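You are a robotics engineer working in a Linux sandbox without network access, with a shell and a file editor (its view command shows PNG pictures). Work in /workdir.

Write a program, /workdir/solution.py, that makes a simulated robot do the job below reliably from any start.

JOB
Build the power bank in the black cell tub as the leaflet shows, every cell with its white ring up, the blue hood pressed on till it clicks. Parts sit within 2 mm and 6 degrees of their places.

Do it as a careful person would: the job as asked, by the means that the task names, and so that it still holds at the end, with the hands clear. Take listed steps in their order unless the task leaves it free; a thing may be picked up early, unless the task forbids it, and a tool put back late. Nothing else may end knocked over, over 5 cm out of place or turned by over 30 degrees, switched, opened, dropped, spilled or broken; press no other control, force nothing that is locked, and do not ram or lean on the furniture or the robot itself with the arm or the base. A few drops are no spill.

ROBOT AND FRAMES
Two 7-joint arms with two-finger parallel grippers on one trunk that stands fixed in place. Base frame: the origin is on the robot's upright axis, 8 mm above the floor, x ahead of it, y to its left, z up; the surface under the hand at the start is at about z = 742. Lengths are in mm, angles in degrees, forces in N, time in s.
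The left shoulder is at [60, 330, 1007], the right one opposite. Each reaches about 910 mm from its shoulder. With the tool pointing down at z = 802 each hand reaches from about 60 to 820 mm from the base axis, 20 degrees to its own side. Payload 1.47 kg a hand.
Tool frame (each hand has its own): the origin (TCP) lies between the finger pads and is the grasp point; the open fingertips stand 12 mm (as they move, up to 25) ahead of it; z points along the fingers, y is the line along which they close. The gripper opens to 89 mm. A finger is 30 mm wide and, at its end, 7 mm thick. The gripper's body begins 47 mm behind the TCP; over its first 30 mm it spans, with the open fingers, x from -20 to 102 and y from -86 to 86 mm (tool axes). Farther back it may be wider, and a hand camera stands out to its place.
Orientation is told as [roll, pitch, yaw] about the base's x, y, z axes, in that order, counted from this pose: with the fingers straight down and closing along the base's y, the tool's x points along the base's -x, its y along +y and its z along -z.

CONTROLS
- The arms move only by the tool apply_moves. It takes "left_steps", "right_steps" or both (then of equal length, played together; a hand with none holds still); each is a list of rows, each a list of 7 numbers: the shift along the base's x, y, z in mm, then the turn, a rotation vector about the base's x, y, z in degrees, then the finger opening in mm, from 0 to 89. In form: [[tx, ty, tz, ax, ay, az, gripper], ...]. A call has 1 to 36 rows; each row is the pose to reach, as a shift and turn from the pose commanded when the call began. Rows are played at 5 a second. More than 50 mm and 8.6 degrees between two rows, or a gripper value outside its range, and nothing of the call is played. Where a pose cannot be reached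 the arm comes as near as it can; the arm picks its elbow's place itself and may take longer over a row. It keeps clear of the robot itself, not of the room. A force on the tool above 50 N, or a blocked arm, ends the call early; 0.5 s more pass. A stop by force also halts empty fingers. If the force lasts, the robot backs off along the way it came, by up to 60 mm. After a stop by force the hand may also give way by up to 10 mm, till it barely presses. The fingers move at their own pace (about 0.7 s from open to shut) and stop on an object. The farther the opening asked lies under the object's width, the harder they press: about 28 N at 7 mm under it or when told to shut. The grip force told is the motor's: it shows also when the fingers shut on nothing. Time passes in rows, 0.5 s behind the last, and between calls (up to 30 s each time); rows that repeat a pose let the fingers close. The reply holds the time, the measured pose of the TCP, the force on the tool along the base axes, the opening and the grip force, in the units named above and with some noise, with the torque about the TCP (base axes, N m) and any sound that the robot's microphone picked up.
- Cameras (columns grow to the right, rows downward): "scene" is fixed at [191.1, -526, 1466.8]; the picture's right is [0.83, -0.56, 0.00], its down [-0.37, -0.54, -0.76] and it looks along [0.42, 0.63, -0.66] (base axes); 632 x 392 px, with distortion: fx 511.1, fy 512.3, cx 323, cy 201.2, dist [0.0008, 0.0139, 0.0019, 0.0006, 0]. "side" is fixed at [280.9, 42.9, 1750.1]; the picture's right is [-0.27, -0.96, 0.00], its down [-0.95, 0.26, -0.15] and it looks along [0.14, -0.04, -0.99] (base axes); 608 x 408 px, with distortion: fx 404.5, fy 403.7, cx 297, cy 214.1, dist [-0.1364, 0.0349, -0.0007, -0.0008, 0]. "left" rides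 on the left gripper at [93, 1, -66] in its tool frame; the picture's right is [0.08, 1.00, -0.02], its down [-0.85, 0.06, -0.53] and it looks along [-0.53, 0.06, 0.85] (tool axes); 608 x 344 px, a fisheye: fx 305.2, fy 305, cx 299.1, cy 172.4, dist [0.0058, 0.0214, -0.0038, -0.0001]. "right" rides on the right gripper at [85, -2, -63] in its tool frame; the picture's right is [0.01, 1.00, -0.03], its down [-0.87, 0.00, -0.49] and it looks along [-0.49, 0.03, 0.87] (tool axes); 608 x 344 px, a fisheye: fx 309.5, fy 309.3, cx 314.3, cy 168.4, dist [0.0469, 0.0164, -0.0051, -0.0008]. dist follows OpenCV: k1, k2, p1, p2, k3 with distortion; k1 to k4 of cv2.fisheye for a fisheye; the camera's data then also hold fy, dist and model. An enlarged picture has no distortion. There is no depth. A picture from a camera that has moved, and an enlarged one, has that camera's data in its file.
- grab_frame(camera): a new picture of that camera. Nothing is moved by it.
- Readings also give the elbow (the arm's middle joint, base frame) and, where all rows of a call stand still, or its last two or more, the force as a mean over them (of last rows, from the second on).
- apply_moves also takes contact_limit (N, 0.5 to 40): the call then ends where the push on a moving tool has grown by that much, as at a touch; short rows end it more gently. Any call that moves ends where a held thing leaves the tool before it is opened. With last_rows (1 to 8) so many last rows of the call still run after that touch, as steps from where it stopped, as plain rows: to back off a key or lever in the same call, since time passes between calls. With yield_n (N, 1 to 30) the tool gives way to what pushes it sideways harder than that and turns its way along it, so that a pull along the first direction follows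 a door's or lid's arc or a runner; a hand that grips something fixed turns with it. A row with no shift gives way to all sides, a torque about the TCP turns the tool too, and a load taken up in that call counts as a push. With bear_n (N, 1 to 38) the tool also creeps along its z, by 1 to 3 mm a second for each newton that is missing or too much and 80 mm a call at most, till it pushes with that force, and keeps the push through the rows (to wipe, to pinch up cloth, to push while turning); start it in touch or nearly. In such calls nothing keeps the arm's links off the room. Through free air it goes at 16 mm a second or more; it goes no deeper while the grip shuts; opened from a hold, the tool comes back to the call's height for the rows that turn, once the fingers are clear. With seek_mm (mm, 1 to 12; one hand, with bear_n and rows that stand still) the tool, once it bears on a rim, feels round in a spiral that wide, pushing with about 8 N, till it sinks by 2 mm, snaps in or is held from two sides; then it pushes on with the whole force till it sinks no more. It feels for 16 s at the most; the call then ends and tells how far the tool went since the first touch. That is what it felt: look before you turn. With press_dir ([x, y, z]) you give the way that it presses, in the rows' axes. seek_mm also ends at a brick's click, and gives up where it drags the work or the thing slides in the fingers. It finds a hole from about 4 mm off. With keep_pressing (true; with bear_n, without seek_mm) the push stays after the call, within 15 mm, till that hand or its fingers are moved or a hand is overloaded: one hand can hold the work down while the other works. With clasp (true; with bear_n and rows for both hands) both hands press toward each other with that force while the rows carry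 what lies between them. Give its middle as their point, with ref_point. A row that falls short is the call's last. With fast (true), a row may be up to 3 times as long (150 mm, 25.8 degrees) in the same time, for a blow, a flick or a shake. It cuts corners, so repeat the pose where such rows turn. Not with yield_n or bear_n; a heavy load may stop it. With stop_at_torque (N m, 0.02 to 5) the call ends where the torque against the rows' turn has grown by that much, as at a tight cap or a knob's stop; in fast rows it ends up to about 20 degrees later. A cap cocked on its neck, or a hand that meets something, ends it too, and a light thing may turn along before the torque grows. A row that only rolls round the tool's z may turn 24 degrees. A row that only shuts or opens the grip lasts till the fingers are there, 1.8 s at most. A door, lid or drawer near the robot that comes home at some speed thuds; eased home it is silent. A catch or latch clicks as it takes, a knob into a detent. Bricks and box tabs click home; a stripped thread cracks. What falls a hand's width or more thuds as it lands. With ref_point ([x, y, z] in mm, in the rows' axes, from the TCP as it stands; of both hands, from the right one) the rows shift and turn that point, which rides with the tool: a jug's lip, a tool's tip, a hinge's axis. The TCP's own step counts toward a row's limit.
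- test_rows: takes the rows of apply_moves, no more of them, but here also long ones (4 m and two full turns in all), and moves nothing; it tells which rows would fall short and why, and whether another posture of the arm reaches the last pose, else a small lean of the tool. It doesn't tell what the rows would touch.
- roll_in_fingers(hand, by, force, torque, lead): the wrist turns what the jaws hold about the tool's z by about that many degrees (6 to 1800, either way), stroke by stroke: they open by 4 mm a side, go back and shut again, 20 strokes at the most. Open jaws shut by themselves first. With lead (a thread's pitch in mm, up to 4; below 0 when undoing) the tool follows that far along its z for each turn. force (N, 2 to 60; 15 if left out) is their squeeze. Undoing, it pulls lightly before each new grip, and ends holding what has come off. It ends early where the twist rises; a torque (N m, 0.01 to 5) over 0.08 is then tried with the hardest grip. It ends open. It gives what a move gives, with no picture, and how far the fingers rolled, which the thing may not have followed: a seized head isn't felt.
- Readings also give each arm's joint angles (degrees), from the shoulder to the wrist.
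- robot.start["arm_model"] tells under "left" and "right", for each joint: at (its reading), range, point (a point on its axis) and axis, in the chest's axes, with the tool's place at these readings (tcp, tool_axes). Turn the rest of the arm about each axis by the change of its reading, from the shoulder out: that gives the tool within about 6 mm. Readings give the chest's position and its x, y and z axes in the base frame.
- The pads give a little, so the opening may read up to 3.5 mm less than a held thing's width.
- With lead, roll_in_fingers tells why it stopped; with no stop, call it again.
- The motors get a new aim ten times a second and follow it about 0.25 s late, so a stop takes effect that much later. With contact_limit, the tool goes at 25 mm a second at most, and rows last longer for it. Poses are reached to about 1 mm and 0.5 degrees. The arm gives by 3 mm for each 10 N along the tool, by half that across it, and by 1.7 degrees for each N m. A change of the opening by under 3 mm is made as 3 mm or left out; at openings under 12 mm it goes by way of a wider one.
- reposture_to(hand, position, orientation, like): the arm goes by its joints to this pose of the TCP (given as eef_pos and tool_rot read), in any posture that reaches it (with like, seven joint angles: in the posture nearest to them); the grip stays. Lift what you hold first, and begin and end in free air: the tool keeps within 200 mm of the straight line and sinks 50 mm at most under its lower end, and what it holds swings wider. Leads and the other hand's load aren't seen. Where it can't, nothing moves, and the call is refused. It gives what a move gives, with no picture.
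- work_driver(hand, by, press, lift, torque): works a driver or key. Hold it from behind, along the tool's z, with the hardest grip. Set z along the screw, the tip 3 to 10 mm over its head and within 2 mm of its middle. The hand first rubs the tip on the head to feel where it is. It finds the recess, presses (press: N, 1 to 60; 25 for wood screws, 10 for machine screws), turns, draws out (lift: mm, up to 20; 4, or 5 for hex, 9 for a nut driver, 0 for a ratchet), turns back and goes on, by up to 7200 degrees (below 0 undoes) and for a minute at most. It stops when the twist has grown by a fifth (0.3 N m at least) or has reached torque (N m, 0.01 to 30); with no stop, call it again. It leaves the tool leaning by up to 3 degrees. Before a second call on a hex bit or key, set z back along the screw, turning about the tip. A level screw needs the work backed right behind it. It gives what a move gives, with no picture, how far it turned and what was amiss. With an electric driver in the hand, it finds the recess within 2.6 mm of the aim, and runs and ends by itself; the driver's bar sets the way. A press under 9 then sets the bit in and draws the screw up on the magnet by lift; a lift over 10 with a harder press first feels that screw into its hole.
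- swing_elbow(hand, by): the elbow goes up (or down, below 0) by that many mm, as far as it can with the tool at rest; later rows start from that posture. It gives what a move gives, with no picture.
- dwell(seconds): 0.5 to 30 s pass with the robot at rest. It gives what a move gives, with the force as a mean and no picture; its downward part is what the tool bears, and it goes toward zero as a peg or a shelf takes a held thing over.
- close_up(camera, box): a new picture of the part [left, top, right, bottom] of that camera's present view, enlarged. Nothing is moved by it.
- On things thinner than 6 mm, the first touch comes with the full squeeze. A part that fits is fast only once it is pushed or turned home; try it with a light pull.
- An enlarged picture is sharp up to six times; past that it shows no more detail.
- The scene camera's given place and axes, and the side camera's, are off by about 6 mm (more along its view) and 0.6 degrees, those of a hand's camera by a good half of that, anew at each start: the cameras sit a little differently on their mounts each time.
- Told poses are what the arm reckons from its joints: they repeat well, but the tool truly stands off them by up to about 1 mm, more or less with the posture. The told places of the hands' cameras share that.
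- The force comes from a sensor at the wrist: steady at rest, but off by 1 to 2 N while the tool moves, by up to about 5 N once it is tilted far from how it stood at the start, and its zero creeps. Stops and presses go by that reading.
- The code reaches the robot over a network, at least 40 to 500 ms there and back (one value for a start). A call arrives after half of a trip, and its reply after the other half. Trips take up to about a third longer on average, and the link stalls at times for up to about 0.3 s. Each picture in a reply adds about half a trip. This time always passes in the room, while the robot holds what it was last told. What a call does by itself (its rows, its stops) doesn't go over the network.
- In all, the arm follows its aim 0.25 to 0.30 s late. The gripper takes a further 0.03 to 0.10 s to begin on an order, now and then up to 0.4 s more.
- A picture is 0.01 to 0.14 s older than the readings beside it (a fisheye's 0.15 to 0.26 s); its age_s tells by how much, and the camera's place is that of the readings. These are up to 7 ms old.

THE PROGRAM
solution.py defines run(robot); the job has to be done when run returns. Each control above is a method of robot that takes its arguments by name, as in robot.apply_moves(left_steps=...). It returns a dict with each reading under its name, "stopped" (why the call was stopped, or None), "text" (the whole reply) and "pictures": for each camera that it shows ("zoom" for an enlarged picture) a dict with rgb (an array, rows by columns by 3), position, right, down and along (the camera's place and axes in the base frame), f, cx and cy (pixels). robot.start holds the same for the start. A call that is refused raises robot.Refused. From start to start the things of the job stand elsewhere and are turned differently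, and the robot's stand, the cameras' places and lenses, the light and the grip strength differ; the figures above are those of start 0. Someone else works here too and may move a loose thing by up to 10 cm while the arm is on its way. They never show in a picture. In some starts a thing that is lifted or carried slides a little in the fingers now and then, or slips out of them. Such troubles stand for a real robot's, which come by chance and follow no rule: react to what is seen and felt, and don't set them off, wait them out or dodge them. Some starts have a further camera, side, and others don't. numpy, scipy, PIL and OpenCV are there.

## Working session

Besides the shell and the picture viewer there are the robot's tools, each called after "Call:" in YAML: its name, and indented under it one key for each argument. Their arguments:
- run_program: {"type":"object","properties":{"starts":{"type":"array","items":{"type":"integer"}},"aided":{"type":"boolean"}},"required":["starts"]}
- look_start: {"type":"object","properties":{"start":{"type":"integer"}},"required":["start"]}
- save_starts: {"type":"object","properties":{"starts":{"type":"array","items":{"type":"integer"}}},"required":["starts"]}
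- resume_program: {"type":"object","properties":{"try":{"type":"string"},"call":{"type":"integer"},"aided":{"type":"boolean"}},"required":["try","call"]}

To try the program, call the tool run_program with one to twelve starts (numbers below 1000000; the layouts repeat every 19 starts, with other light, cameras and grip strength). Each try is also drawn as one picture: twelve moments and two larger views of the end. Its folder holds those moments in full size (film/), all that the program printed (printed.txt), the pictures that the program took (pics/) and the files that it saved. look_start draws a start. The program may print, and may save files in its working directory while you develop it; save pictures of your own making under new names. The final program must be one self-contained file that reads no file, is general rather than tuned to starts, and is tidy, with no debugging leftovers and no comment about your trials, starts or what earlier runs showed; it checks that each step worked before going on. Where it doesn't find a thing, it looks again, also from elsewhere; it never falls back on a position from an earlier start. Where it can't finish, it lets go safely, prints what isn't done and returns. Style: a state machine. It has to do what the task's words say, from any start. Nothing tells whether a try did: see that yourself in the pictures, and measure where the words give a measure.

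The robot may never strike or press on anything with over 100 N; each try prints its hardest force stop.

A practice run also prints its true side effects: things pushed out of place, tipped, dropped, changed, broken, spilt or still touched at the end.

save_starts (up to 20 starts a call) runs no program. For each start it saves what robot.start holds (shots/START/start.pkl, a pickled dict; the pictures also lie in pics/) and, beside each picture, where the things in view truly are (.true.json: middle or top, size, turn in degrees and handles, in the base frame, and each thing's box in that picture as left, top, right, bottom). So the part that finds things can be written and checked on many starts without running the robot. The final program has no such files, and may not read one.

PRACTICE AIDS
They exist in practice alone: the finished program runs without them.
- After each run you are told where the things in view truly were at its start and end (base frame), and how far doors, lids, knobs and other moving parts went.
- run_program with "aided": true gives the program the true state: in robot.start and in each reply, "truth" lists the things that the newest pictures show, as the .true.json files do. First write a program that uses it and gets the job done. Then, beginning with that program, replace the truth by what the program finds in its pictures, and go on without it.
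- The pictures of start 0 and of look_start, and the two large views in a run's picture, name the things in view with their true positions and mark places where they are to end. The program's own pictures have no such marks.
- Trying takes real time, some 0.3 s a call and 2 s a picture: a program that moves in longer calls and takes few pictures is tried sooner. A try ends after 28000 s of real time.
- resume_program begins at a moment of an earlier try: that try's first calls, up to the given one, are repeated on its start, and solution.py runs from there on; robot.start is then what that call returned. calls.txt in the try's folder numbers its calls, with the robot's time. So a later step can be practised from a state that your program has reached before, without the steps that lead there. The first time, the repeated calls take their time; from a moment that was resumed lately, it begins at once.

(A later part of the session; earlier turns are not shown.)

```bash
cd /workdir && cat src/50*
```

```text
# ---------------------------------------------------------------- what is where

TOLD_TABLE = 742.0
LEAFLET_LEAN, LEAFLET_WIDTH, LEAFLET_LENGTH = 34.0, 450.0, 350.0
SPIN = {"cell": 12, "button": 12, "frame": 2, "gauge": 2, "tub": 2, "board": 1, "hood": 1}
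HUES = {"cell": ["green"], "button": ["orange"], "frame": ["bright"], "gauge": ["striped", "bright"], "tub": ["dark"],
        "board": ["green", "olive"], "hood": ["blue"]}
UPRIGHT, ON_FRONT, ON_BACK, ON_HEAD = (turn(X * a) for a in (0, 90, -90, 180))
ON_RIGHT, ON_LEFT = turn(Y * 90), turn(Y * -90)
FACES = {"cell": [UPRIGHT, ON_RIGHT, ON_HEAD], "button": [UPRIGHT, ON_RIGHT, ON_HEAD], "frame": [UPRIGHT, ON_HEAD],
         "board": [UPRIGHT, turn(X * 162), turn(X * -117)], "gauge": [UPRIGHT, ON_FRONT, ON_HEAD], "tub": [UPRIGHT],
         "hood": [UPRIGHT, ON_FRONT, ON_BACK, ON_RIGHT, ON_LEFT, ON_HEAD]}
LEVEL, ASKEW = (4, 4, 3, 0.1, 0.1, 5), (4, 4, 3, 15, 15, 8)
STAND_HEIGHT = {"cell": 3, "frame": 6, "board": 12, "gauge": 12, "button": 12}
FAIR_FIT, GOOD_FIT, SURE_FIT = 0.45, 0.6, {"gauge": 0.87, "button": 0.85, "hood": 0.7, "frame": 0.52}


def rack_grid(tops):
    """Fits the rack's three by two sockets to the cells: its middle, its step as x + iy, and which cells are in sockets."""
    points = tops[:, 0] + 1j * tops[:, 1]
    grid = np.array([x + 1j * y for x in (-1, 0, 1) for y in (-0.5, 0.5)])
    trials = [np.abs(points[:, None] - a - (grid - socket) * (b - a))
              for a, b in itertools.permutations(points, 2) if abs(abs(b - a) - RACK_PITCH) < 10 for socket in grid[:4]]
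    if not trials:
        return 0j, 0j, np.zeros(len(tops), bool)
    gaps = min(trials, key=lambda gaps: np.minimum(gaps.min(1), 4).sum())
    socketed = gaps.min(1) < 4
    terms = np.c_[np.ones(len(tops)), grid[gaps.argmin(1)]]
    return (*np.linalg.lstsq(terms[socketed], points[socketed], rcond=None)[0], socketed)


def evidence(fit):
    """Ranks fits: the edges found count for one and those missed against it; in doubt a thing stands upright."""
    if fit.score <= 0.4:
        return fit.score - 0.4
    return (fit.score - 0.4) * fit.seen * (1.1 if fit.pose[2, 2] > 0.9 else 1.0)


def best_fit(fits):
    return max([NO_FIT, *fits], key=evidence)


def locate(view, shape, place, radius, spread=LEVEL):
    """The shape's pose in one view, given that it lies within that radius of the place."""
    guesses = [pose(place[:3, 3], turn(Z * yaw) @ place[:3, :3]) for yaw in (0, -4, 4)]
    return best_fit(fit_pose([view], shape, guess, spread) for guess in [place, *search(view, shape, guesses, radius, 2)])


def or_askew(views, shape, fit):
    """That fit, or a clearly better one in which the shape leans."""
    if fit.pose is None or fit.score > 0.9:
        return fit
    leaning = fit_pose(views, shape, fit.pose, ASKEW, (4.0, 3.0, 2.0, 1.0, 0.5))
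    return leaning if leaning.score > fit.score + 0.1 else fit


def from_two_sides(views, shape, places):
    """One pose from those that fit the single views, which leave its distance open."""
    points = [apply(place, shape.middle) for place in places]
    across = [1.0005 * np.eye(3) - np.outer(*[unit(point - view.eye)] * 2) for view, point in zip(views, points)]
    meeting = np.linalg.solve(sum(across), sum(a @ point for a, point in zip(across, points)))
    if max(length(a @ (meeting - point)) for a, point in zip(across, points)) > 2.5:
        return NO_FIT
    return or_askew(views, shape, fit_pose(views, shape, shifted(places[0], meeting - points[0]), LEVEL))


def levelled(shape, place, within=2.0):
    """The pose, set square on a face if it is that near to it."""
    axis = max([*place[:3, :3].T, *-place[:3, :3].T], key=lambda axis: axis[2])
    if angle_between(axis, Z) > within:
        return place
    axes = turn(swing(axis, Z)) @ place[:3, :3]
    return pose(apply(place, shape.middle) - axes @ shape.middle, axes)


class Thing:
    def __init__(self, kind, shape, place=None):
        self.kind, self.shape, self.pose = kind, shape, place
        self.hues, self.spin = HUES[kind], SPIN[kind]
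        self.last_seen, self.held, self.examined = None, False, place is not None

    def forget(self):
        self.last_seen, self.pose, self.held, self.examined = self.middle, None, False, False

    @property
    def middle(self):
        return apply(self.pose, self.shape.middle)

    @property
    def top(self):
        return apply(self.pose, Z * self.shape.height)

    @property
    def corners(self):
        return apply(self.pose, self.shape.corners)


class Bench:
    """The arms, and all that they have found out about the table and the things on it."""

    def __init__(self, robot):
        self.arms = [Arm(robot, name) for name in HANDS]
        self.table, self.scale = TOLD_TABLE, 1.0
        self.things, self.stands, self.leaflet, self.outline = [], {}, [], []
        self.working, self.ready = None, []

    @property
    def high(self):
        return self.table + 200

    @property
    def lost(self):
        return [thing for thing in self.things if thing.pose is None]

    def shape(self, kind):
        return Shape(DRAWINGS[kind], self.scale)

    def others(self, *but):
        return [thing for thing in self.things if thing.pose is not None and not thing.held and thing not in but]

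    def blinds(self, *but):
        return [blind for thing in self.others(*but) for blind in thing.shape.blinds(thing.pose)]

    def obstacles(self, *but):
        top = box([-500, -2000, self.table - 100], [2000, 2000, self.table])
        things = [b for thing in self.others(*but) for b in thing.shape.boxes(thing.pose)]
        return np.array([top, *self.leaflet, *itertools.chain(*self.stands.values()), *things])

    def park(self, arm):
        arm.travel(arm.facing([230, 590 * arm.side, self.table + 250], 60), self.high, settle=0)

    def use(self, arm):
        """Clears the work area for that arm."""
        if self.working is not arm:
            self.park(next(other for other in self.arms if other is not arm))
            self.working = arm
        return arm

    def vantages(self, arms):
        """Takes the arms to one high viewpoint after another."""
        for x, y in ((400, 80), (500, 140), (320, 10), (390, 220)):
            for arm in sorted(arms, key=lambda arm: arm is not self.working):
                axes = turn(Z * arm.side * y / 10) @ turn(Y * 12) @ DOWN
                try:
                    self.use(arm).travel(pose([x, y * arm.side, self.table + 320], axes), self.high)
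                except Blocked:
                    continue
                yield arm

    def find_rack(self):
        """The rough places of the cells' tops."""
        level = self.table + RACK_FLOOR + CELL_LENGTH * self.scale
        for arm in self.vantages(self.arms):
            for point in clearest_patches([Plan(arm.look(), level - 25)], "green", 130, arm.tool[:3, 3], 3):
                view = arm.close_up(point, 260)
                tops = white_rings(view, view.on_level(view.project(point), level)[0])[:6]
                if rack_grid(tops)[2].sum() >= 4:
                    return tops
        raise Stuck("the cells weren't found")

    def calibrate(self, arm, marks):
        """Finds how the hand's camera truly sits from things seen in many poses, and corrects their places."""
        self.use(arm)
        tops, sightings = np.array([mark.top for mark in marks]), []
        middle = tops.mean(0)
        size = max(2 * length(mark.top - middle) + mark.shape.size + 25 for mark in marks)
        inward = unit((arm.shoulder - middle) * [1, 1, 0])
        for roll, above, aside, lean in ((60, 190, 0, 0), (60, 100, 0, 0), (60, 110, 45, 0), (100, 130, 0, 20),
                                         (100, 130, 0, -20), (150, 100, 0, 0), (240, 100, 0, 0), (240, 110, -45, 0),
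                                         (240, 190, 0, 0)):
            wish = arm.facing(middle, roll) @ pose(axes=turn(Y * lean)) @ pose([0, aside, -above])
            wish[2, 3] += max(0, self.table + 45 - middle[2])
            targets = [shifted(wish, inward * by) for by in (0, 35, 70, 105)]
            target = next((target for target in targets if arm.strain(target) < 2), None)
            if target is None:
                continue
            arm.travel(target, self.table + 150 if sightings else self.high)
            view = arm.close_up(middle, size)
            for index, mark in enumerate(marks):
                fit = locate(view, mark.shape, mark.pose, 16, (9, 9, 9, 0.1, 0.1, 5))
                if fit.score > 0.7:
                    sightings.append((view, index, view.project(apply(fit.pose, Z * mark.shape.height))))

        def mount(x):
            return arm.told_mount @ pose(x[:3], turn(x[3:6]))

        def misses(x):
            camera, gaps = mount(x), [x[:3] / 40, x[3:6] / 2.5]
            for view, index, pixel in sightings:
                view.camera = view.tool @ camera
                gaps.append((view.project(x[6:].reshape(-1, 3)[index]) - pixel) / view.pixels_per_mm(middle))
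            return np.concatenate(gaps)

        solution = least_squares(misses, np.r_[np.zeros(6), tops.ravel()], loss="soft_l1", f_scale=0.3)
        solution = least_squares(misses, solution.x, loss="cauchy", f_scale=0.5)
        agreeing = np.linalg.norm(solution.fun[6:].reshape(-1, 2), axis=1) < 0.8
        if agreeing.sum() < max(4.6 * len(marks), 0.75 * len(sightings)):
            return False
        arm.mount = mount(solution.x)
        for mark, top in zip(marks, solution.x[6:].reshape(-1, 3)):
            mark.pose = shifted(mark.pose, top - mark.top)
        return True

    def feel_height(self, arm, mark, point):
        """Touches a point on a thing's top, which settles the camera's place along the fingers; gives the correction."""
        along = heading(mark.pose[:3, 0])
        touch = min((pose(point + Z * tip_reach(0), turn(Z * (along + yaw)) @ DOWN) for yaw in range(0, 360, 90)),
                    key=lambda p: arm.strain(p) + length(turn_vector(p @ inverse(arm.tool))) / 200)
        if np.isinf(arm.strain(touch)):
            return 0.0
        arm.opening, felt = 0.0, 0.0
        arm.travel(shifted(touch, 25 * Z), self.table + 140)
        fit = fit_pose([arm.close_up(point, mark.shape.size + 15)], mark.shape, mark.pose, LEVEL)
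        if fit.score > 0.5 and not arm.line(shifted(touch, 5 * Z), stride=5, settle=2, contact_limit=5):
            if arm.line(shifted(touch, -4 * Z), stride=0.6, contact_limit=3):
                arm.pause()
                felt = float(np.clip(arm.tool[2, 3] - touch[2, 3], -2.5, 2.5))
        arm.line(shifted(touch, 50 * Z))
        arm.opening = OPEN
        arm.mount = shifted(arm.mount, -felt * Z)
        return felt

    def measure_rack(self, tops):
        """The cells' pitch gives the size of the kit, and their tops the height of the table."""
        middle, step, socketed = rack_grid(tops)
        self.scale = abs(step) / RACK_PITCH
        self.table = tops[socketed, 2].mean() - CELL_LENGTH * self.scale - RACK_FLOOR
        rack = pose([middle.real, middle.imag, self.table], turn(Z * np.angle(step, deg=True)))
        pitch, half = abs(step), 13.5 * self.scale
        self.stands["rack"] = [box([-pitch - 29, -pitch / 2 - 25, 0], [pitch + 29, pitch / 2 + 25, 4], rack)] + [
            box([x - half, y - half, 0], [x + half, y + half, 20], rack)
            for x in (-pitch, 0, pitch) for y in (-pitch / 2, pitch / 2)]
        shape = self.shape("cell")
        self.things = [Thing("cell", shape, pose(top - Z * CELL_LENGTH * self.scale)) for top in tops]

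    def find_leaflet(self):
        """Notes the leaflet as an obstacle."""
        for arm in self.vantages(self.arms):
            foot = Plan(arm.look(), self.table).leaflet_foot()
            if foot is not None:
                axes = turn(Z * (heading(foot[1] - foot[0]) - 90)) @ turn(Y * LEAFLET_LEAN)
                half = LEAFLET_WIDTH - min(length(foot[1] - foot[0]), LEAFLET_WIDTH) / 2
                self.leaflet = [box([0, -half, -100], [250, half, LEAFLET_LENGTH], pose([*np.mean(foot, 0), self.table], axes))]
                self.outline += list(foot)
                return

    def sightings(self, thing, view, point, radius, level):
        """How the thing, resting near that level on any of its faces, fits the picture round the point."""
        fits = []
        for face in FACES[thing.kind]:
            yaws = range(0, 360 if abs(face[2, 2]) < 0.99 else 360 // thing.spin if thing.spin <= 2 else 1, 5)
            height = apply(thing.shape.resting(0, 0, level, face), thing.shape.middle)[2]
            x, y, _ = view.on_level(view.project(point), height)[0]
            for guess in search(view, thing.shape, [thing.shape.resting(x, y, level, turn(Z * a) @ face) for a in yaws], radius):
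                fits.append(fit_pose([view], thing.shape, guess, (4, 4, 5, 0.1, 0.1, 6)))
        return [fit for fit in fits if fit.pose is not None]

    def likely_places(self, thing, views, near, thorough):
        """Where the views show the clearest patches of the thing's hues; those near the given point count more."""
        known = [other.corners for other in self.others(thing) if not thorough or other.kind == thing.kind]
        plans = [Plan(view, self.table + min(thing.shape.height / 2 + 8, 30), known, self.leaflet) for view in views]
        places = [clearest_patches(plans, hue, min(thing.shape.size * 0.8, 75), near, 5) for hue in thing.hues]
        return [point for rank in itertools.zip_longest(*places) for point in rank if point is not None]

    def spot(self, thing, arm, views, near, thorough):
        """Looks closer at the likeliest places; gives the thing's pose, or None."""
        radius = 9 + thing.shape.size / 4
        for point in self.likely_places(thing, views, near, thorough):
            view = arm.close_up(point, thing.shape.size + 2 * radius).behind(self.blinds(thing))
            for level in (STAND_HEIGHT.get(thing.kind, 0), 30, 65)[:3 if thorough else 1]:
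                fit = best_fit(self.sightings(thing, view, point, radius, self.table + level))
                fit = or_askew([view], thing.shape, fit) if fit.score > 0.3 else fit
                if fit.score > SURE_FIT.get(thing.kind, GOOD_FIT) and fit.seen > 50 and fit.hidden < 0.45:
                    return fit.pose
        return None

    def find(self, arms, near=None):
        """Looks for the lost things from above, from one viewpoint after another, till all are found."""
        for count, arm in enumerate(self.vantages(arms) if self.lost else ()):
            views = [arm.look()] + [arm.close_up([x, y, self.table], 270) for x in (350, 590) for y in (-240, 0, 240)]
            for thing in self.lost:
                near = near if thing.last_seen is None else thing.last_seen
                thing.pose = self.spot(thing, arm, views, near, count >= 2)
                near = near if thing.pose is None else (near + thing.middle) / 2
            if not self.lost:
                break
        if self.lost:
            raise Stuck("not found: " + ", ".join(thing.kind for thing in self.lost))

    def gone(self, thing, *apart_from):
        """Tells whether the working hand's camera shows the thing's place without it."""
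        view = self.working.close_up(thing.middle, thing.shape.size + 30).behind(self.blinds(thing, *apart_from))
        fit = locate(view, thing.shape, thing.pose, 4)
        return fit.score < 0.4 and fit.hidden < 0.6

    def review(self, arms):
        """Finds the lost things, then checks that the others are where they were and finds those that aren't."""
        known = self.others()
        self.find(arms)
        for thing in [thing for thing in known if self.gone(thing)]:
            thing.forget()
        self.find(arms)

    def examine(self, thing):
        """Looks at a thing from above and from toward one end, which shows on which face it lies; tells if it is there."""
        def drawback(arm, tool):
            stands = [tool @ pose([out, 0, 0]) for out in (-45, 45)]
            cramped = min(box_gaps(arm.boxes(stand, OPEN), self.obstacles()).min() for stand in stands) < 15
            eye = apply(stands[1], arm.mount[:3, 3])
            hidden = any(prism.pierce(apply(inverse(place), eye), apply(inverse(place), [thing.middle]), 8)[0] < 1
                         for prism, place in self.blinds(thing))
            end_on = abs(tool[:3, 0] @ thing.pose[:3, 2])
            return sum(map(arm.strain, stands)) + 0.3 * (arm is not self.working) + 9 * cramped + 2 * hidden - 4 * end_on

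        over = [*thing.middle[:2], max(self.table + 135, thing.middle[2] + 100)]
        arm, tool = min(((arm, pose(over, turn(Z * yaw) @ DOWN) @ pose([0, aside, 0])) for arm in self.ready
                         for yaw in range(0, 360, 30) for aside in (0, -50, 50)), key=lambda way: drawback(*way))
        views, fits = [], []
        self.use(arm).opening = OPEN
        for out in (-45, 45):
            arm.travel(tool @ pose([out, 0, 0]), over[2] if views else self.high)
            views.append(arm.close_up(thing.middle, thing.shape.size + 45).behind(self.blinds(thing)))
        for view, other in (views, views[::-1]):
            seen = self.sightings(thing, view, thing.middle, 20, thing.corners[:, 2].min())
            seen = sorted(seen, key=lambda fit: -fit.score)[:5] + [locate(view, thing.shape, thing.pose, 20, ASKEW)]
            for first in (fit for fit in seen if fit.score > 0.25):
                second = locate(other, thing.shape, first.pose, 20)
                if second.score > 0.2:
                    fits.append(from_two_sides([view, other], thing.shape, [first.pose, second.pose]))
        fit = best_fit(fits)
        thing.examined = fit.score > FAIR_FIT
        if thing.examined:
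            thing.pose = levelled(thing.shape, fit.pose)
        return thing.examined

    def survey(self):
        """Calibrates the hands' cameras and finds everything."""
        rings = [Thing("cell", self.shape("ring"), pose(top)) for top in self.find_rack()]
        near, ready = np.mean([ring.top for ring in rings], 0), []
        for arm in sorted(self.arms, key=lambda arm: length(arm.shoulder - near)):
            if self.calibrate(arm, rings):
                tops = np.array([ring.top for ring in rings])
                self.measure_rack(tops)
                for ring in rings:
                    ring.shape = self.shape("ring")
                ring = min(itertools.compress(rings, rack_grid(tops)[2]), key=lambda ring: abs(length(ring.top - arm.shoulder) - 500))
                self.measure_rack(tops + Z * self.feel_height(arm, ring, ring.top))
                ready.append(arm)
        if not ready:
            raise Blocked("no hand camera could be calibrated")
        self.find_leaflet()
        parts = [Thing(kind, self.shape(kind)) for kind in ("hood", "tub", "frame", "board", "button", "gauge")]
        self.things += [Thing("cell", self.shape("cell")) for _ in POCKETS[len(rings):]] + parts
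        self.find(self.arms, near)
        frame, board, button, gauge = parts[2:]
        for arm in self.arms:
            if arm not in ready and self.calibrate(arm, parts[2:]):
                self.feel_height(arm, frame, apply(frame.pose, Z * FRAME_PLATE * self.scale))
                ready.append(arm)
        self.ready = ready
        posts = (button.middle + gauge.middle) / 2
        rest = pose([*posts[:2], self.table], turn(Z * heading(2 * posts - frame.middle - board.middle)))
        self.stands["rest"] = [box([-150, -58, 0], [30, 58, 3], rest), box([-71, -25, 0], [-35, 25, 11], rest)]
        self.outline += [thing.middle[:2] for thing in self.things]
```

```bash
cd /workdir && cat src/60*
```

```text
# ---------------------------------------------------------------- choosing hands and grips

# The leaflet's steps. seat: the part's place in the tub. entry: how far above that it starts to go in.
# release: how far above it the fingers let go. slack: how far above it the part may stop and still be in.
# guides: the parts of the bank that it has to fit.
Step = namedtuple("Step", "kind seat entry release slack guides")
STEPS = [Step("cell", (x, y, 3.0), 27.0, 14.5, 20.0, ("tub",)) for x, y in POCKETS] + [
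    Step("frame", (0, 0, 63.0), 5.0, 0, 2.2, ("tub", "cell")),
    Step("board", (0, 0, 70.0), 2.2, 0, 1.2, ("frame",)),
    Step("gauge", (*GAUGE_SEAT, 71.6), 2.7, 0, 1.4, ("board",)),
    Step("button", (*BUTTON_SEAT, 71.6), 2.7, 0.4, 1.5, ("board",)),
    Step("hood", (0, 0, 8.8), 61.2, 0, 7.0, ("frame", "board", "gauge", "button"))]

# Tries at getting a part in: its shift along the tool's x and y, and the push.
PROBES = [(0, 0, 4), (0, 0, 10)] + [(x, y, 7) for x, y in (
    (1, 0), (-1, 0), (0, 1), (0, -1), (1, 1), (-1, -1), (1, -1), (-1, 1), (2, 0), (-2, 0), (0, 2), (0, -2))]

# Ways to hold a part, the best first. width: between the fingers. yaw: the closing line's angle to the part's y.
# point: what lies between the fingertips. aside: how far that is off their middle. past: how far they pass it.
Hold = namedtuple("Hold", "width yaw point leans aside past", defaults=((0,), 0, 0))
HOLDS = {
    "cell": [Hold(18.4, 0, (0, 0, 52)), Hold(18.4, 0, (0, 0, 46), (45, 60), 0, -4), Hold(18.4, 0, (0, 0, 34), (90,), 0, 6),
             Hold(18.4, 0, (0, 0, 60), (30, 60, 90), 0, 3), Hold(18.4, 0, (0, 0, 6), (90, 120), 0, 3)],
    "frame": [Hold(64.9, 90, (0, 0, 1.5)), Hold(44.5, 0, (0, 0, 1.5)), Hold(44.5, 0, (22, 0, 2.5)),
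              Hold(64.9, 90, (0, 15, 3)), Hold(44.5, 0, (23, 0, 8.2), (113,), -15),
              Hold(44.5, 0, (15, 0, 6), (180,)), Hold(64.9, 90, (0, 10, 6), (180,))],
    "board": [Hold(5.8, 0, (-7.5, 10, 5.5)), Hold(56.0, 90, (0, 12, 0.8), (100,), -6, 3),
              Hold(56.0, 90, (0, -12, 0.8), (-100,), -6, 3), Hold(56.0, 90, (0, 8, 0.8), (162,), 0, 7)],
    "gauge": [Hold(22.0, 90, (0, -3.5, 3.0)), Hold(22.0, 90, (0, 0, 3.7), (90, -90), -11.5, 4.0),
              Hold(22.0, 90, (0, 0, 3), (180,), -11)],
    "button": [Hold(11.0, 10, (0, 0, 3.5), aside=8.5), Hold(11.0, 10, (0, 0, 3.5), aside=-8.5),
               Hold(11.0, 0, (0, 0, 4), (90,), -11.5, 4.0), Hold(11.0, 0, (0, 0, 6), (180,), -11)],
    "hood": [Hold(48.6, 0, (0, 0, 54)), Hold(69.0, 90, (0, 0, 54), (0, 30, 45, 60, -30, -45, -60), 0, 3),
             Hold(69.0, 90, (0, 0, 40), (90, -90)), Hold(48.6, 0, (0, 0, 54), (45, -45, 90, -90), 0, -6),
             Hold(69.0, 90, (0, 0, 20), (135, -135, 180))],
}
# Let go on the table at these leans, the parts settle on the face below.
SELF_RIGHTING = {"gauge": 26.0, "button": 28.0, "frame": 70.0, "board": 65.0}
Grip = namedtuple("Grip", "arm tool width upright rank")
Move = namedtuple("Move", "grip start end final")


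def grips(kind, scale, arms):
    for arm, (rank, hold), flip in itertools.product(arms, enumerate(HOLDS[kind]), (0, 180)):
        for lean in hold.leans:
            axes = turn(Z * hold.yaw) @ turn(Y * lean) @ turn(Z * flip) @ DOWN
            tcp = np.array(hold.point) * scale + axes @ [-hold.aside, 0, hold.past - tip_reach(hold.width * scale)]
            yield Grip(arm, pose(tcp, axes), hold.width * scale, lean == 0, rank)


@functools.cache
def spins(kind):
    return [pose(axes=turn(Z * 360 * k / SPIN[kind])) for k in range(SPIN[kind])]


def turned_like(kind, place, like):
    """A round part's pose, turned about its own axis to be nearest to the other pose."""
    if SPIN[kind] <= 2:
        return place
    return place @ pose(axes=turn(Z * heading(place[:3, :3].T @ like[:3, 0])))


def wide_opening(width):
    return min(width + 11, OPEN)


def narrow_opening(width):
    return max(width + 5, 12.5)


class Bank(Thing):
    """The tub with the parts that are in it so far."""

    def __init__(self, place, scale):
        super().__init__("tub", None, place)
        self.scale, self.parts = scale, []
        self.fill([])

    def fill(self, steps):
        self.parts = [("tub", (0, 0, 0))] + [(step.kind, step.seat) for step in steps]
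        kinds = [kind for kind, _ in self.parts if kind not in ("gauge", "button")]
        self.hues = list(dict.fromkeys(HUES[kind][0] for kind in kinds[::-1]))
        self.spin, self.shape = 1 if steps else SPIN["tub"], self.shape_of(HUES)

    def seat(self, step):
        return self.pose @ pose(np.array(step.seat) * self.scale)

    def shape_of(self, kinds):
        return Shape([item for kind, seat in self.parts if kind in kinds for item in moved_drawing(DRAWINGS[kind], *seat)],
                     self.scale)

    def blinds_for(self, kinds):
        """What hides those of its parts: the ones that were put on them."""
        order = [kind for kind, _ in self.parts]
        later = set(order[order.index(kinds[0]):]) - set(kinds)
        return self.shape_of(later).blinds(self.pose) if later else []


class Planner:
    """Finds the easiest way to bring a part to its seat, if need be by setting it down and taking it anew."""
    REGRIP = 4.0

    def __init__(self, bench):
        self.bench, self.random = bench, np.random.default_rng(0)
        self.grips = {kind: list(grips(kind, bench.scale, bench.ready)) for kind in HOLDS}

    @staticmethod
    def effort(grip, place, opening, obstacles):
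        tool = place @ grip.tool
        strain = grip.arm.strain(tool) if tool[2, 2] < -0.35 and abs(tool[2, 1]) < 0.6 else np.inf
        if np.isinf(strain):
            return strain
        spare = (box_gaps(grip.arm.boxes(tool, opening), obstacles) - [-0.7, -0.7, 2, 2, 5, 5, 8, 15, 6, 8]).min()
        return np.inf if spare < 0 else strain + 2 / (1 + spare / 3) + abs(grip.arm.posture(tool)[2] - 180) / 900

    def efforts(self, thing, place, opening, obstacles, bias=lambda tool: 0.0, eased=lambda place, grip: place):
        """For each grip: the least effort over the turns that leave the part looking the same, and the part's pose."""
        results = []
        for grip in self.grips[thing.kind]:
            places = [eased(place @ spin, grip) for spin in spins(thing.kind)]
            efforts = [self.effort(grip, p, opening(grip.width), obstacles) + bias(p @ grip.tool) for p in places]
            results.append((min(efforts) + 0.15 * grip.rank, places[np.argmin(efforts)]))
        return np.array([effort for effort, _ in results]), [place for _, place in results]

    def stops(self, thing):
        """Poses on free spots of the table in which the thing could be set down."""
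        bench = self.bench
        hull = cv2.convexHull(np.array(bench.outline, np.float32))
        grid = np.array([(x, y) for x in np.arange(240.0, 720, 15) for y in np.arange(-300.0, 300, 15)
                         if cv2.pointPolygonTest(hull, (x, y), True) > -25])
        posts = [box([x - 1, y - 1, bench.table], [x + 1, y + 1, bench.table + 60]) for x, y in grid]
        room = box_gaps(posts, bench.obstacles(thing)[1:])
        order = np.argsort(np.abs(grid - [480, 0]).sum(1) / 8 - np.minimum(room, 90))
        spots = spaced(grid[order][room[order] > thing.shape.size / 2.5 + 6], 70, 6)
        faces = [UPRIGHT]
        for sidelong in (0, 9) if thing.pose[2, 2] < 0.7 else ():
            face = max(FACES[thing.kind], key=lambda face: face[2] @ thing.pose[2, :3] + sidelong * (abs(face[2, 2]) < 0.1))
            faces += [face] * all(face is not other for other in faces)
        return [thing.shape.resting(x, y, bench.table, turn(Z * yaw) @ face) for x, y in spots for face in faces
                for yaw in range(0, 360 // (SPIN[thing.kind] if face is UPRIGHT else 1), 30)]

    def plan(self, thing, seat, doubt, held_by=None, by_table=False):
        """The next move, or None. With doubt, as after a failed try, near equals of the best way get their turn."""
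        options, obstacles = self.grips[thing.kind], self.bench.obstacles(thing)

        def chance(_):
            return doubt * self.random.random()

        def from_the_front(tool):
            return chance(tool) + (0.6 * (1 + tool[:3, 0] @ seat[:3, 1]) if thing.kind == "cell" else 0)

        def eased(place, grip):
            lean = swing((place @ grip.tool)[:3, 2], -Z)
            if thing.kind not in SELF_RIGHTING or length(lean) < 70 or place[2, 2] < -0.3:
                return place
            axes = turn(unit(lean) * SELF_RIGHTING[thing.kind]) @ place[:3, :3]
            return thing.shape.resting(*apply(place, thing.shape.middle)[:2], self.bench.table, axes)

        taking, starts = self.efforts(thing, thing.pose, wide_opening, obstacles, chance)
        taking += [0.3 * (grip.arm is not self.bench.working) for grip in options]
        if held_by:
            taking = np.array([0 if grip is held_by else np.inf for grip in options])
        seating, ends = self.efforts(thing, seat, narrow_opening, obstacles, from_the_front)
        seating += [0 if grip.upright else np.inf for grip in options]
        direct = taking + seating + (np.inf if by_table else 0)
        stops = self.stops(thing) if direct.min() > 2 * self.REGRIP else []
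        if stops:
            setting, places = zip(*(self.efforts(thing, stop, narrow_opening, obstacles, eased=eased) for stop in stops))
            retaking = np.array([self.efforts(thing, stop, wide_opening, obstacles)[0] for stop in stops])
            onward = seating
            for _ in range(3):
                by_stop = np.array(setting) + (retaking + onward).min(1, keepdims=True) + self.REGRIP
                onward = np.minimum(seating, by_stop.min(0))
            stop, best = np.unravel_index((taking + by_stop).argmin(), by_stop.shape)
            if taking[best] + by_stop[stop, best] < direct.min():
                return Move(options[best], starts[best], places[stop][best], False)
        best = direct.argmin()
        return Move(options[best], starts[best], ends[best], True) if np.isfinite(direct[best]) else None
```

```bash
cd /workdir && cat src/70*
```

```text
# ---------------------------------------------------------------- the state machine

State = enum.Enum("State", "SURVEY CHOOSE EXAMINE PLAN APPROACH GRASP ALIGN INSERT SET_DOWN CHECK PRESS SEARCH "
                           "RECOVER FINISH GIVE_UP DONE")


class Builder:
    def __init__(self, robot):
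        self.bench = Bench(robot)
        self.done, self.views, self.levels, self.reason = [], [], [], ""
        self.setbacks = self.jams = self.regrips = 0
        self.step = self.planner = self.bank = self.part = self.move = self.hold = self.goal = None

    @property
    def remaining(self):
        return [step for step in STEPS if step not in self.done]

    @property
    def arm(self):
        return self.bench.working

    def run(self):
        state = State.SURVEY
        while state is not State.DONE:
            try:
                state = getattr(self, state.name.lower())()
            except Slipped:
                self.part.pose = self.arm.tool @ self.hold
                self.part.forget()
                state = self.setback(f"the {self.part.kind} slipped out of the fingers", State.RECOVER)
            except Blocked as trouble:
                state = self.setback(str(trouble), State.RECOVER)
            except Stuck as trouble:
                state, self.reason = State.GIVE_UP, str(trouble)

    def setback(self, reason, state, weight=1):
        print("Setback:", reason)
        self.setbacks, self.reason = self.setbacks + weight, reason
        return state if self.setbacks < 14 else State.GIVE_UP

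    def lose(self, thing):
        thing.forget()
        return self.setback(f"the {thing.kind} isn't where it was", State.SEARCH)

    # ------------------------------------------------------------ looking

    def clear_above(self, tool, margin=8):
        """The tool pose, raised till the hand and its load keep that far from everything."""
        arm = self.arm
        obstacles = self.bench.obstacles()
        for _ in range(30):
            load = self.part.shape.boxes(tool @ self.hold) if arm.holding else []
            if box_gaps(arm.boxes(tool, arm.opening) + load, obstacles).min() > margin:
                break
            tool = shifted(tool, 4 * Z)
        return tool

    def go(self, target):
        """Takes the hand to the target: straight if that is near, else over the tops of all things."""
        arm = self.arm
        if length((target - arm.aim)[:2, 3]) < 75 and length(turn_vector(target @ inverse(arm.aim))) < 15:
            height = max(target[2, 3], arm.aim[2, 3])
            arm.line(*(shifted(p, Z * (height - p[2, 3])) for p in (arm.aim, target)), target, stride=25, settle=3)
        else:
            hanging = max(p[2, 3] - apply(p @ self.hold, self.part.shape.corners)[:, 2].min()
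                          for p in between(arm.aim, target, 1000)) if arm.holding else 0
            arm.travel(target, self.bench.table + 100 + max(hanging, 35))

    def measure(self, shape, place, tool, blinds, order=(1, 0), field=0):
        """Looks at a shape from two places near the tool pose, which moves with it."""
        relative, self.views, places = inverse(place) @ tool, [], []
        aside = np.clip(self.arm.mount[0, 3] - 10 - apply(inverse(relative), shape.corners)[:, 0].max(), 25, 55)
        for far in order:
            self.go(self.clear_above(place @ relative @ pose([-aside * far, 0, -14 - 46 * far])))
            self.views.append(self.arm.close_up(apply(place, shape.middle), max(shape.size + 24, field)))
            fit = locate(self.views[-1].behind(blinds), shape, place, 12)
            if fit.score < 0.3 or fit.seen < 25:
                return NO_FIT
            place = fit.pose
            places.append(place)
        return from_two_sides([view.behind(blinds) for view in self.views], shape, places)

    def stray(self, view):
        """How far the view shows the part off its seat, going by the parts right beneath it."""
        part, bank, guides = self.part, self.bank, self.step.guides
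        base = locate(view.behind(part.shape.blinds(part.pose) + bank.blinds_for(guides)), bank.shape_of(guides), bank.pose, 7)
        top = fit_pose([view.behind(self.bench.blinds(part))], part.shape, part.pose, LEVEL)
        if min(base.score, top.score) < FAIR_FIT:
            return 0.0
        seat = base.pose @ inverse(bank.pose) @ bank.seat(self.step)
        pixels = view.project([apply(place, part.shape.middle) for place in (seat, top.pose)])
        return length(pixels[1] - pixels[0]) / view.pixels_per_mm(part.middle)

    def measure_hold(self):
        """Updates how the part sits in the fingers, between which it may have slid or turned."""
        arm, shape = self.arm, self.part.shape
        arm.load = []
        view = arm.close_up(apply(arm.tool @ self.hold, shape.middle), shape.size + 20)
        place, axes = view.tool @ self.hold, view.tool[:3, :3]
        fit = fit_pose([view], shape, place, (0.4, 0.5, 0.3, 0.5, 1.0, 1.0), axes=axes)
        starts = [view.tool @ pose([x, 0, z], turn(Y * a)) @ self.hold
                  for x, z in ((0, 0), (3, 3), (-3, -3)) for a in (0, -8, 8)]
        slid = best_fit(fit_pose([view], shape, place, (3, 0.5, 3, 0.5, 10, 1.0), (4.0, 2.0, 1.0, 0.5), axes, start)
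                        for start in starts)
        fit = slid if slid.score > fit.score + 0.15 else fit
        if fit.score > FAIR_FIT:
            self.hold = inverse(view.tool) @ fit.pose
        arm.load = shape.blinds(self.hold)

    # ------------------------------------------------------------ handling

    def next_move(self, part, by_table=False):
        if not part.held and abs(part.pose[2, 2]) < 0.9:
            part.pose = turned_like(part.kind, part.pose, pose(axes=ON_RIGHT))
        seat = shifted(self.bank.seat(self.step), Z * self.step.release)
        return self.planner.plan(part, seat, 0.5 * self.setbacks, self.move.grip if part.held else None, by_table)

    def let_go(self):
        arm, part = self.arm, self.part
        if arm.force[2] > 2:
            arm.back_off(0.3 * arm.force[2] - 0.3)
        part.pose, part.held = arm.tool @ self.hold, False
        arm.holding, arm.load = False, []
        arm.grip(narrow_opening(self.move.grip.width))
        arm.line(self.clear_above(shifted(arm.aim, 8 * Z)), stride=8)

    def tick_off(self):
        self.bench.things.remove(self.part)
        self.done = [step for step in STEPS if step in (*self.done, self.step)]
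        self.bank.fill(self.done)
        self.setbacks = self.jams = self.regrips = 0
        return State.CHOOSE

    # ------------------------------------------------------------ the states

    def survey(self):
        bench = self.bench
        bench.survey()
        tub = next(thing for thing in bench.things if thing.kind == "tub")
        front = min((tub.pose @ spin for spin in spins("tub")), key=lambda p: p[0, 1])
        self.bank = bench.things[bench.things.index(tub)] = Bank(front, bench.scale)
        self.planner = Planner(bench)
        return State.CHOOSE

    def choose(self):
        if not self.remaining:
            return State.FINISH
        self.step = self.remaining[0]
        loose = [thing for thing in self.bench.things if thing.kind == self.step.kind]
        self.part = min(loose, key=lambda thing: length(thing.middle - self.bank.middle))
        return State.PLAN

    def examine(self):
        return State.PLAN if self.bench.examine(self.part) else self.lose(self.part)

    def plan(self):
        if self.part.held:
            move = self.next_move(self.part, by_table=self.jams > 1 or self.step != self.remaining[0])
            self.move = move or self.move
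            return State.ALIGN if self.move.final else State.SET_DOWN
        alike = [thing for thing in self.bench.things if thing.kind == self.step.kind]
        for self.part in sorted(alike, key=lambda thing: length(thing.middle - self.bank.middle)):
            if not self.part.examined:
                return State.EXAMINE
            move = self.next_move(self.part)
            if move:
                self.move, self.part.pose, self.jams = move, move.start, 0
                self.bench.use(move.grip.arm)
                return State.APPROACH
        self.part.examined = False
        return self.setback(f"no hand can bring the {self.step.kind} to its seat", State.PLAN, weight=4)

    def approach(self):
        part, grip = self.part, self.move.grip
        self.arm.opening = wide_opening(grip.width)
        fit = self.measure(part.shape, part.pose, part.pose @ grip.tool, self.bench.blinds(part))
        if fit.score < FAIR_FIT or length(apply(fit.pose, part.shape.middle) - part.middle) > 16:
            return self.lose(part)
        part.pose = levelled(part.shape, turned_like(part.kind, fit.pose, part.pose))
        return State.GRASP

    def grasp(self):
        arm, part, grip = self.arm, self.part, self.move.grip
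        tool = part.pose @ grip.tool
        self.go(self.clear_above(tool, 3))
        if arm.line(shifted(tool, 4 * Z), shifted(tool, 2 * Z), tool, stride=5, settle=1, contact_limit=4) \
                and arm.tool[2, 3] - tool[2, 3] > 1.5:
            part.examined = False
            return self.setback(f"the fingers met something on their way to the {part.kind}", State.RECOVER)
        self.hold = inverse(arm.tool) @ part.pose
        self.hold[1, 3] = inverse(grip.tool)[1, 3]
        arm.grip(max(grip.width - 8, 0))
        if not -4 < arm.width - grip.width < 2.5:
            part.examined = False
            return self.setback(f"the fingers didn't get the {part.kind}", State.RECOVER)
        arm.holding, arm.load, part.held = grip.width - 4.5, part.shape.blinds(self.hold), True
        arm.line(shifted(tool, 25 * Z), stride=8)
        return State.ALIGN if self.move.final else State.SET_DOWN

    def align(self):
        bank, step = self.bank, self.step
        spin = min(spins(step.kind), key=lambda spin: length(turn_vector(bank.seat(step) @ spin @ inverse(self.move.end))))
        tool = shifted(bank.seat(step) @ spin @ inverse(self.hold), Z * step.entry * self.bench.scale)
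        guide = bank.shape_of(step.guides)
        fit = self.measure(guide, bank.pose, tool, self.bench.blinds(bank) + bank.blinds_for(step.guides))
        if fit.score < FAIR_FIT:
            return self.lose(bank)
        place = levelled(guide, fit.pose, within=30)
        self.levels.append(place[2, 3])
        sight = apply(place, guide.middle) - self.views[-1].eye
        bank.pose = shifted(place, sight / sight[2] * (np.mean([self.bench.table, *self.levels]) - place[2, 3]))
        self.measure_hold()
        self.goal = bank.seat(step) @ spin
        return State.INSERT

    def insert(self):
        """Lowers the part into its seat; where it is stopped, it is lifted a little and tried beside that."""
        arm, step = self.arm, self.step
        seated, entry = self.goal @ inverse(self.hold), step.entry * self.bench.scale
        arm.heard, heights = "", [entry]
        arm.line(shifted(seated, Z * (arm.aim[2, 3] - seated[2, 3])), stride=5)
        for x, y, push in PROBES:
            spot, clear, floor = seated @ pose([x, y, 0]), heights[-1] + 2.5, step.release or -1.2
            lifted = shifted(arm.aim, Z * max(0, seated[2, 3] + clear - arm.aim[2, 3]))
            legs = [(clear, 4), (max(clear - 7, floor), 0.8)] + [(floor, 2)] * bool(clear - 7 > floor)
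            for index, (height, stride) in enumerate(legs):
                if arm.line(*[lifted] * (index == 0), shifted(spot, Z * height), stride=stride, settle=2, contact_limit=push):
                    break
            heights.append(arm.tool[2, 3] - seated[2, 3])
            if heights[-1] < max(step.slack, min(step.slack + 1, max(heights[1:]) - 0.6 * entry)):
                self.let_go()
                return State.CHECK
        arm.back_off(entry + 16 - min(heights[-1], entry))
        self.jams += 1
        return self.setback(f"the {step.kind} didn't go in", State.PLAN)

    def set_down(self):
        arm = self.arm
        self.go(shifted(self.move.end @ inverse(self.hold), 20 * Z))
        self.measure_hold()
        tool = self.move.end @ inverse(self.hold)
        if not arm.line(shifted(tool, 4 * Z), stride=4, settle=2, contact_limit=5):
            arm.line(shifted(tool, -3 * Z), stride=0.8, contact_limit=3)
        self.let_go()
        self.part.examined = False
        self.regrips += 1
        if self.regrips > 10:
            raise Stuck(f"the {self.part.kind} can't be turned upright")
        return State.CHOOSE

    def check(self):
        part = self.part
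        fit = self.measure(part.shape, self.goal, self.goal @ inverse(self.hold), self.bench.blinds(part), (0, 1), 85)
        if fit.score < FAIR_FIT:
            return self.lose(part)
        part.pose = fit.pose
        off = part.middle - apply(self.goal, part.shape.middle)
        if length(off[:2]) < 7 and angle_between(fit.pose[:3, 2], Z) < 5.5:
            if part.kind == "hood" or part.kind == "cell" and off[2] > 2:
                return State.PRESS
            if part.kind == "cell" or off[2] < 3 and max(map(self.stray, self.views)) < 1.3:
                return self.tick_off()
        part.examined = False
        return self.setback(f"the {part.kind} doesn't sit in its place", State.PLAN)

    def press(self):
        """Pushes on the part's top with shut fingers, giving way sideways, till it clicks or goes no deeper."""
        arm, part = self.arm, self.part
        tool = min((pose(part.top + Z * tip_reach(0), self.bank.pose[:3, :3] @ turn(Z * yaw) @ DOWN) for yaw in (90, -90)),
                   key=arm.strain)
        arm.opening = 0.0
        self.go(shifted(tool, 20 * Z))
        free = arm.force
        arm.line(shifted(tool, -3 * Z), stride=2, contact_limit=4)
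        for _ in range(24):
            push = arm.force - free
            if push[2] > (15 if "snap" in arm.heard else 41):
                break
            arm.aim = arm.tool
            arm.play([shifted(arm.aim, [0.12 * push[0], 0.12 * push[1], -2.0 if push[2] < 34 else -1.0])] * 2)
        proud = arm.tool[2, 3] - tip_reach(0) - self.goal[2, 3] - part.shape.height
        arm.back_off(45)
        if proud < (2.0 if part.kind == "cell" or "snap" in arm.heard else -0.3):
            return self.tick_off()
        self.jams += 1
        return self.setback(f"the {part.kind} didn't go home", State.CHECK if self.jams < 2 else State.PLAN)

    def search(self):
        """Finds what is missing, and takes back the steps whose parts have been knocked off the bank."""
        bench, bank = self.bench, self.bank
        arms = [self.arm] if self.part.held else bench.ready
        bench.review(arms)
        for step in self.done[:len(POCKETS) - 1:-1]:
            part = Thing(step.kind, bench.shape(step.kind), bank.seat(step))
            if bench.gone(part, bank):
                self.done.remove(step)
                bank.fill(self.done)
                bench.things.append(part)
                part.forget()
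                bench.find(arms)
            elif step.kind == "board":
                break
        return State.PLAN if self.part.held else State.CHOOSE

    def recover(self):
        """Takes the push off the hand, opens it if it is empty, and lifts it clear."""
        arm = self.arm
        if arm:
            if length(arm.force) > 8:
                arm.back_off(0.3 * length(arm.force))
            if self.move and not arm.holding:
                arm.grip(wide_opening(self.move.grip.width))
            arm.back_off(max(10, self.bench.table + 160 - arm.aim[2, 3]))
        if not self.bank:
            return State.SURVEY
        return State.SEARCH if self.bench.lost else State.PLAN if arm.holding else State.CHOOSE

    def finish(self):
        self.bench.park(self.arm)
        print("The power bank is built.")
        return State.DONE

    def give_up(self):
        with contextlib.suppress(Blocked, Slipped, Stuck):
            if self.part and self.part.held:
                self.move = self.move._replace(end=self.move.start)
                self.set_down()
        with contextlib.suppress(Blocked, Slipped):
            if self.arm:
                self.bench.park(self.arm)
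        print("Not done:", ", ".join(step.kind for step in self.remaining), "-", self.reason)
        return State.DONE


def run(robot):
    Builder(robot).run()
```

```bash
cd /workdir && cat rs.py lg2.sh ed.py off.py mont.py; python rs.py 022
```

```text
import sys,glob,re
for d in sorted(glob.glob(f'/workdir/runs/{sys.argv[1]}_*'),key=lambda d:int(d.split('start')[1])):
    L=open(d+'/log.txt').read().splitlines(); o=[]; ins=0
    for l in L:
        if l.startswith('RESULT'):
            x=[float(v) for v in re.findall(r'-?\d+\.?\d*',l)]; o.append(l.split()[1][:2]+'%+.1f'%x[2]+('(%.1f)'%(x[0]**2+x[1]**2)**.5 if x[0]**2+x[1]**2>1.5 else ''))
        elif 'Setback' in l: o.append('<'+l[9:].replace('the ','')[:22]+'>')
        elif l.startswith('SET_DOWN'): o.append('down')
        elif l.startswith('DROPPED'): o.append('DROP'+l.split()[-1])
        elif 'SLID' in l: o.append('SLID')
        elif 'STRAY' in l: o.append('~%.1f'%float(l.split()[1]))
        elif l.startswith('INSERT'): ins=1; k=0
        elif l[0].isupper(): 
            if ins and k: o.append('STOPS%d'%k)
            ins=0
        elif ins and 'stopped' in l and float(re.findall(r'-?\d+\.?\d*',l)[2])>1.3: k+=1
        elif 'snap' in l: o.append('snap')
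    print(d.split('_')[-1],*o,'|',L[-1][:90])
#!/bin/sh
# lg2.sh run pattern before after [nth]
n=$(grep -n "$2" runs/$1/log.txt | sed -n "${5:-1}p" | cut -d: -f1)
sed -n "$((n>$3 ? n-$3 : 1)),$((n+$4))p" runs/$1/log.txt | grep -v "^CHOOSE\|^PLAN" | sed 's/  */ /g; s/; the commanded pose now lies.*//; s/ cpu=.*//; s/\[ /[/g; s/ \]/]/g; s/stopped in row/STOP/; s/(the readings.*//' | cut -c1-${W:-150}
def sub(f,*pairs):
    import glob
    f=glob.glob(f'/workdir/src/{f}*.py')[0] if f[0].isdigit() else '/workdir/'+f
    s=open(f).read()
    for a,b in zip(pairs[::2],pairs[1::2]):
        if isinstance(a,tuple):
            i=s.index(a[0]); j=s.index(a[1],i+1) if a[1] else len(s); s=s[:i]+b+s[j:]
        else:
            assert a in s,(f,a); s=s.replace(a,b)
    open(f,'w').write(s)
import sys,pickle,time,glob,json
for _f in sorted(glob.glob('/workdir/src/*.py')): exec(compile(open(_f).read(),_f,'exec'))
from mont import mont
np.set_printoptions(suppress=True,linewidth=170,precision=2)
def pic(f):
    d=json.load(open(f[:-4]+'.json')); d={k:np.array(v) if isinstance(v,list) else v for k,v in d.items()}; d['rgb']=cv2.imread(f)[...,::-1]; return d
def told(f): p=pic(f); return View(p,Arm.told_camera(p))
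def draw(v,sh,P,gam=.8,im=None):
    if im is None: im=(255*(np.clip(v.rgb[...,::-1],0,255)/255)**gam).astype(np.uint8).copy()
    if P is None: return im
    e=visible_edges(v,sh,P)
    if len(e.points)==0: return im
    g,c=match_edges(v,e,4)
    for p,gg,k in zip(e.pixels,g,c): cv2.circle(im,tuple(int(t) for t in np.rint(p*16)),22,(0,255,0) if k>.2 and abs(gg)<2 else (0,0,255),-1,cv2.LINE_AA,4)
    return im
def show(ims,cols=3,sc=.7,labels=None): cv2.imwrite('/tmp/m.png',mont(ims,cols,sc,labels))
def _prism(d): p=Prism.__new__(Prism); p.__dict__.update(d); return p
def load(run,n):
    tag,pic,cam,tool,bl,sh,guess,P=pickle.load(open(f'/workdir/runs/{run}/v{n:03d}.pkl','rb'))
    pic['rgb']=cv2.imdecode(pic['rgb'],1); v=View(pic,cam,[(_prism(p),w) for p,w in bl]); v.tool=tool
    S=Shape.__new__(Shape); S.__dict__.update(sh); S.prisms=[_prism(p) for p in S.prisms]
    return v,S,guess,P
def pairs(run):
    L=open(f'/workdir/runs/{run}/log.txt').read().splitlines(); out=[]; s=1
    for i,l in enumerate(L):
        w=l.split()
        if w and w[0]=='scale': s=float(w[1])
        if w and w[0].isupper() and 't=' in l: state,kind,arm=w[:3]
        if w and w[0]=='joint' and L[i-1].split()[0][0]=='v' and L[i-2].split()[0][0]=='v': out.append((state,kind,arm,s,int(L[i-2].split()[0][1:]),int(L[i-1].split()[0][1:])))
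    return out
import sys,cv2,numpy as np
def mont(ims,cols,scale=1,labels=None):
    ims=[cv2.resize(i,None,fx=scale,fy=scale,interpolation=cv2.INTER_AREA if scale<1 else cv2.INTER_CUBIC) for i in ims]
    h=max(i.shape[0] for i in ims);w=max(i.shape[1] for i in ims)
    rows=(len(ims)+cols-1)//cols
    o=np.zeros((rows*h,cols*w,3),np.uint8)
    for k,i in enumerate(ims):
        r,c=divmod(k,cols);o[r*h:r*h+i.shape[0],c*w:c*w+i.shape[1]]=i
        if labels: cv2.putText(o,labels[k],(c*w+3,r*h+14),0,0.45,(0,255,255),1)
    return o
if __name__=='__main__':
    out,cols,scale=sys.argv[1],int(sys.argv[2]),float(sys.argv[3]);fs=sys.argv[4:]
    cv2.imwrite(out,mont([cv2.imread(f) for f in fs],cols,scale,['/'.join(f.split('/')[-3::2]) for f in fs]))
start7 ce+0.8 ce+0.8 ce+0.5 <cell slipped out of fi> down ce+0.5 ce+0.2 <no hand can bring cell> <cell isn't where it wa> <no hand can bring cell> <cell isn't where it wa> <no hand can bring cell> | Not done: cell, frame, board, gauge, button, hood - no hand can bring the cell to its seat
start8 ce+0.4 ce-0.2 STOPS1 ce+0.2 ce+0.2 STOPS1 ce-0.1 ce-0.3 STOPS1 ~0.7 ~0.7 fr+1.4 STOPS6 ~0.5 ~0.5 bo+1.4 <gauge didn't go in> STOPS13 SLID <gauge didn't go in> STOPS14 down ~0.3 ~0.3 ga+0.6 ~0.1 ~0.1 bu+0.4 down down ho+0.2 snap | The power bank is built.
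start9 <it found no way there;> <it found no way there;> <it found no way there;> <arm fell short> <arm fell short> <arm fell short> <arm fell short> <arm fell short> <arm fell short> <arm fell short> <arm fell short> <arm fell short> <arm fell short> <arm fell short> down | Not done: cell, cell, cell, cell, cell, cell, frame, board, gauge, button, hood - the arm 
start10 <cell slipped out of fi> ce+0.2 ce-1.1 ce-0.9 ce-0.3 ce-0.7 ce-1.1 ~0.3 ~0.7 fr-0.4 ~1.8 ~0.2 <board doesn't sit in i> bo+0.2 SLID ~0.3 ~0.3 bo+0.1 ~0.4 ~0.3 ga+0.5 SLID ~0.3 ~0.4 bu+0.1 down ho-0.1 snap | The power bank is built.
start11 ce+0.3 ce+0.7 ce-0.3 ce-0.7 ce+0.1 ce+0.1 ~0.2 ~0.3 fr+0.1 ~0.3 ~0.5 bo+0.5 ~0.3 ~0.2 ga+0.4 ~0.1 ~0.1 bu+0.4(1.3) down ho+1.0 snap | The power bank is built.
```

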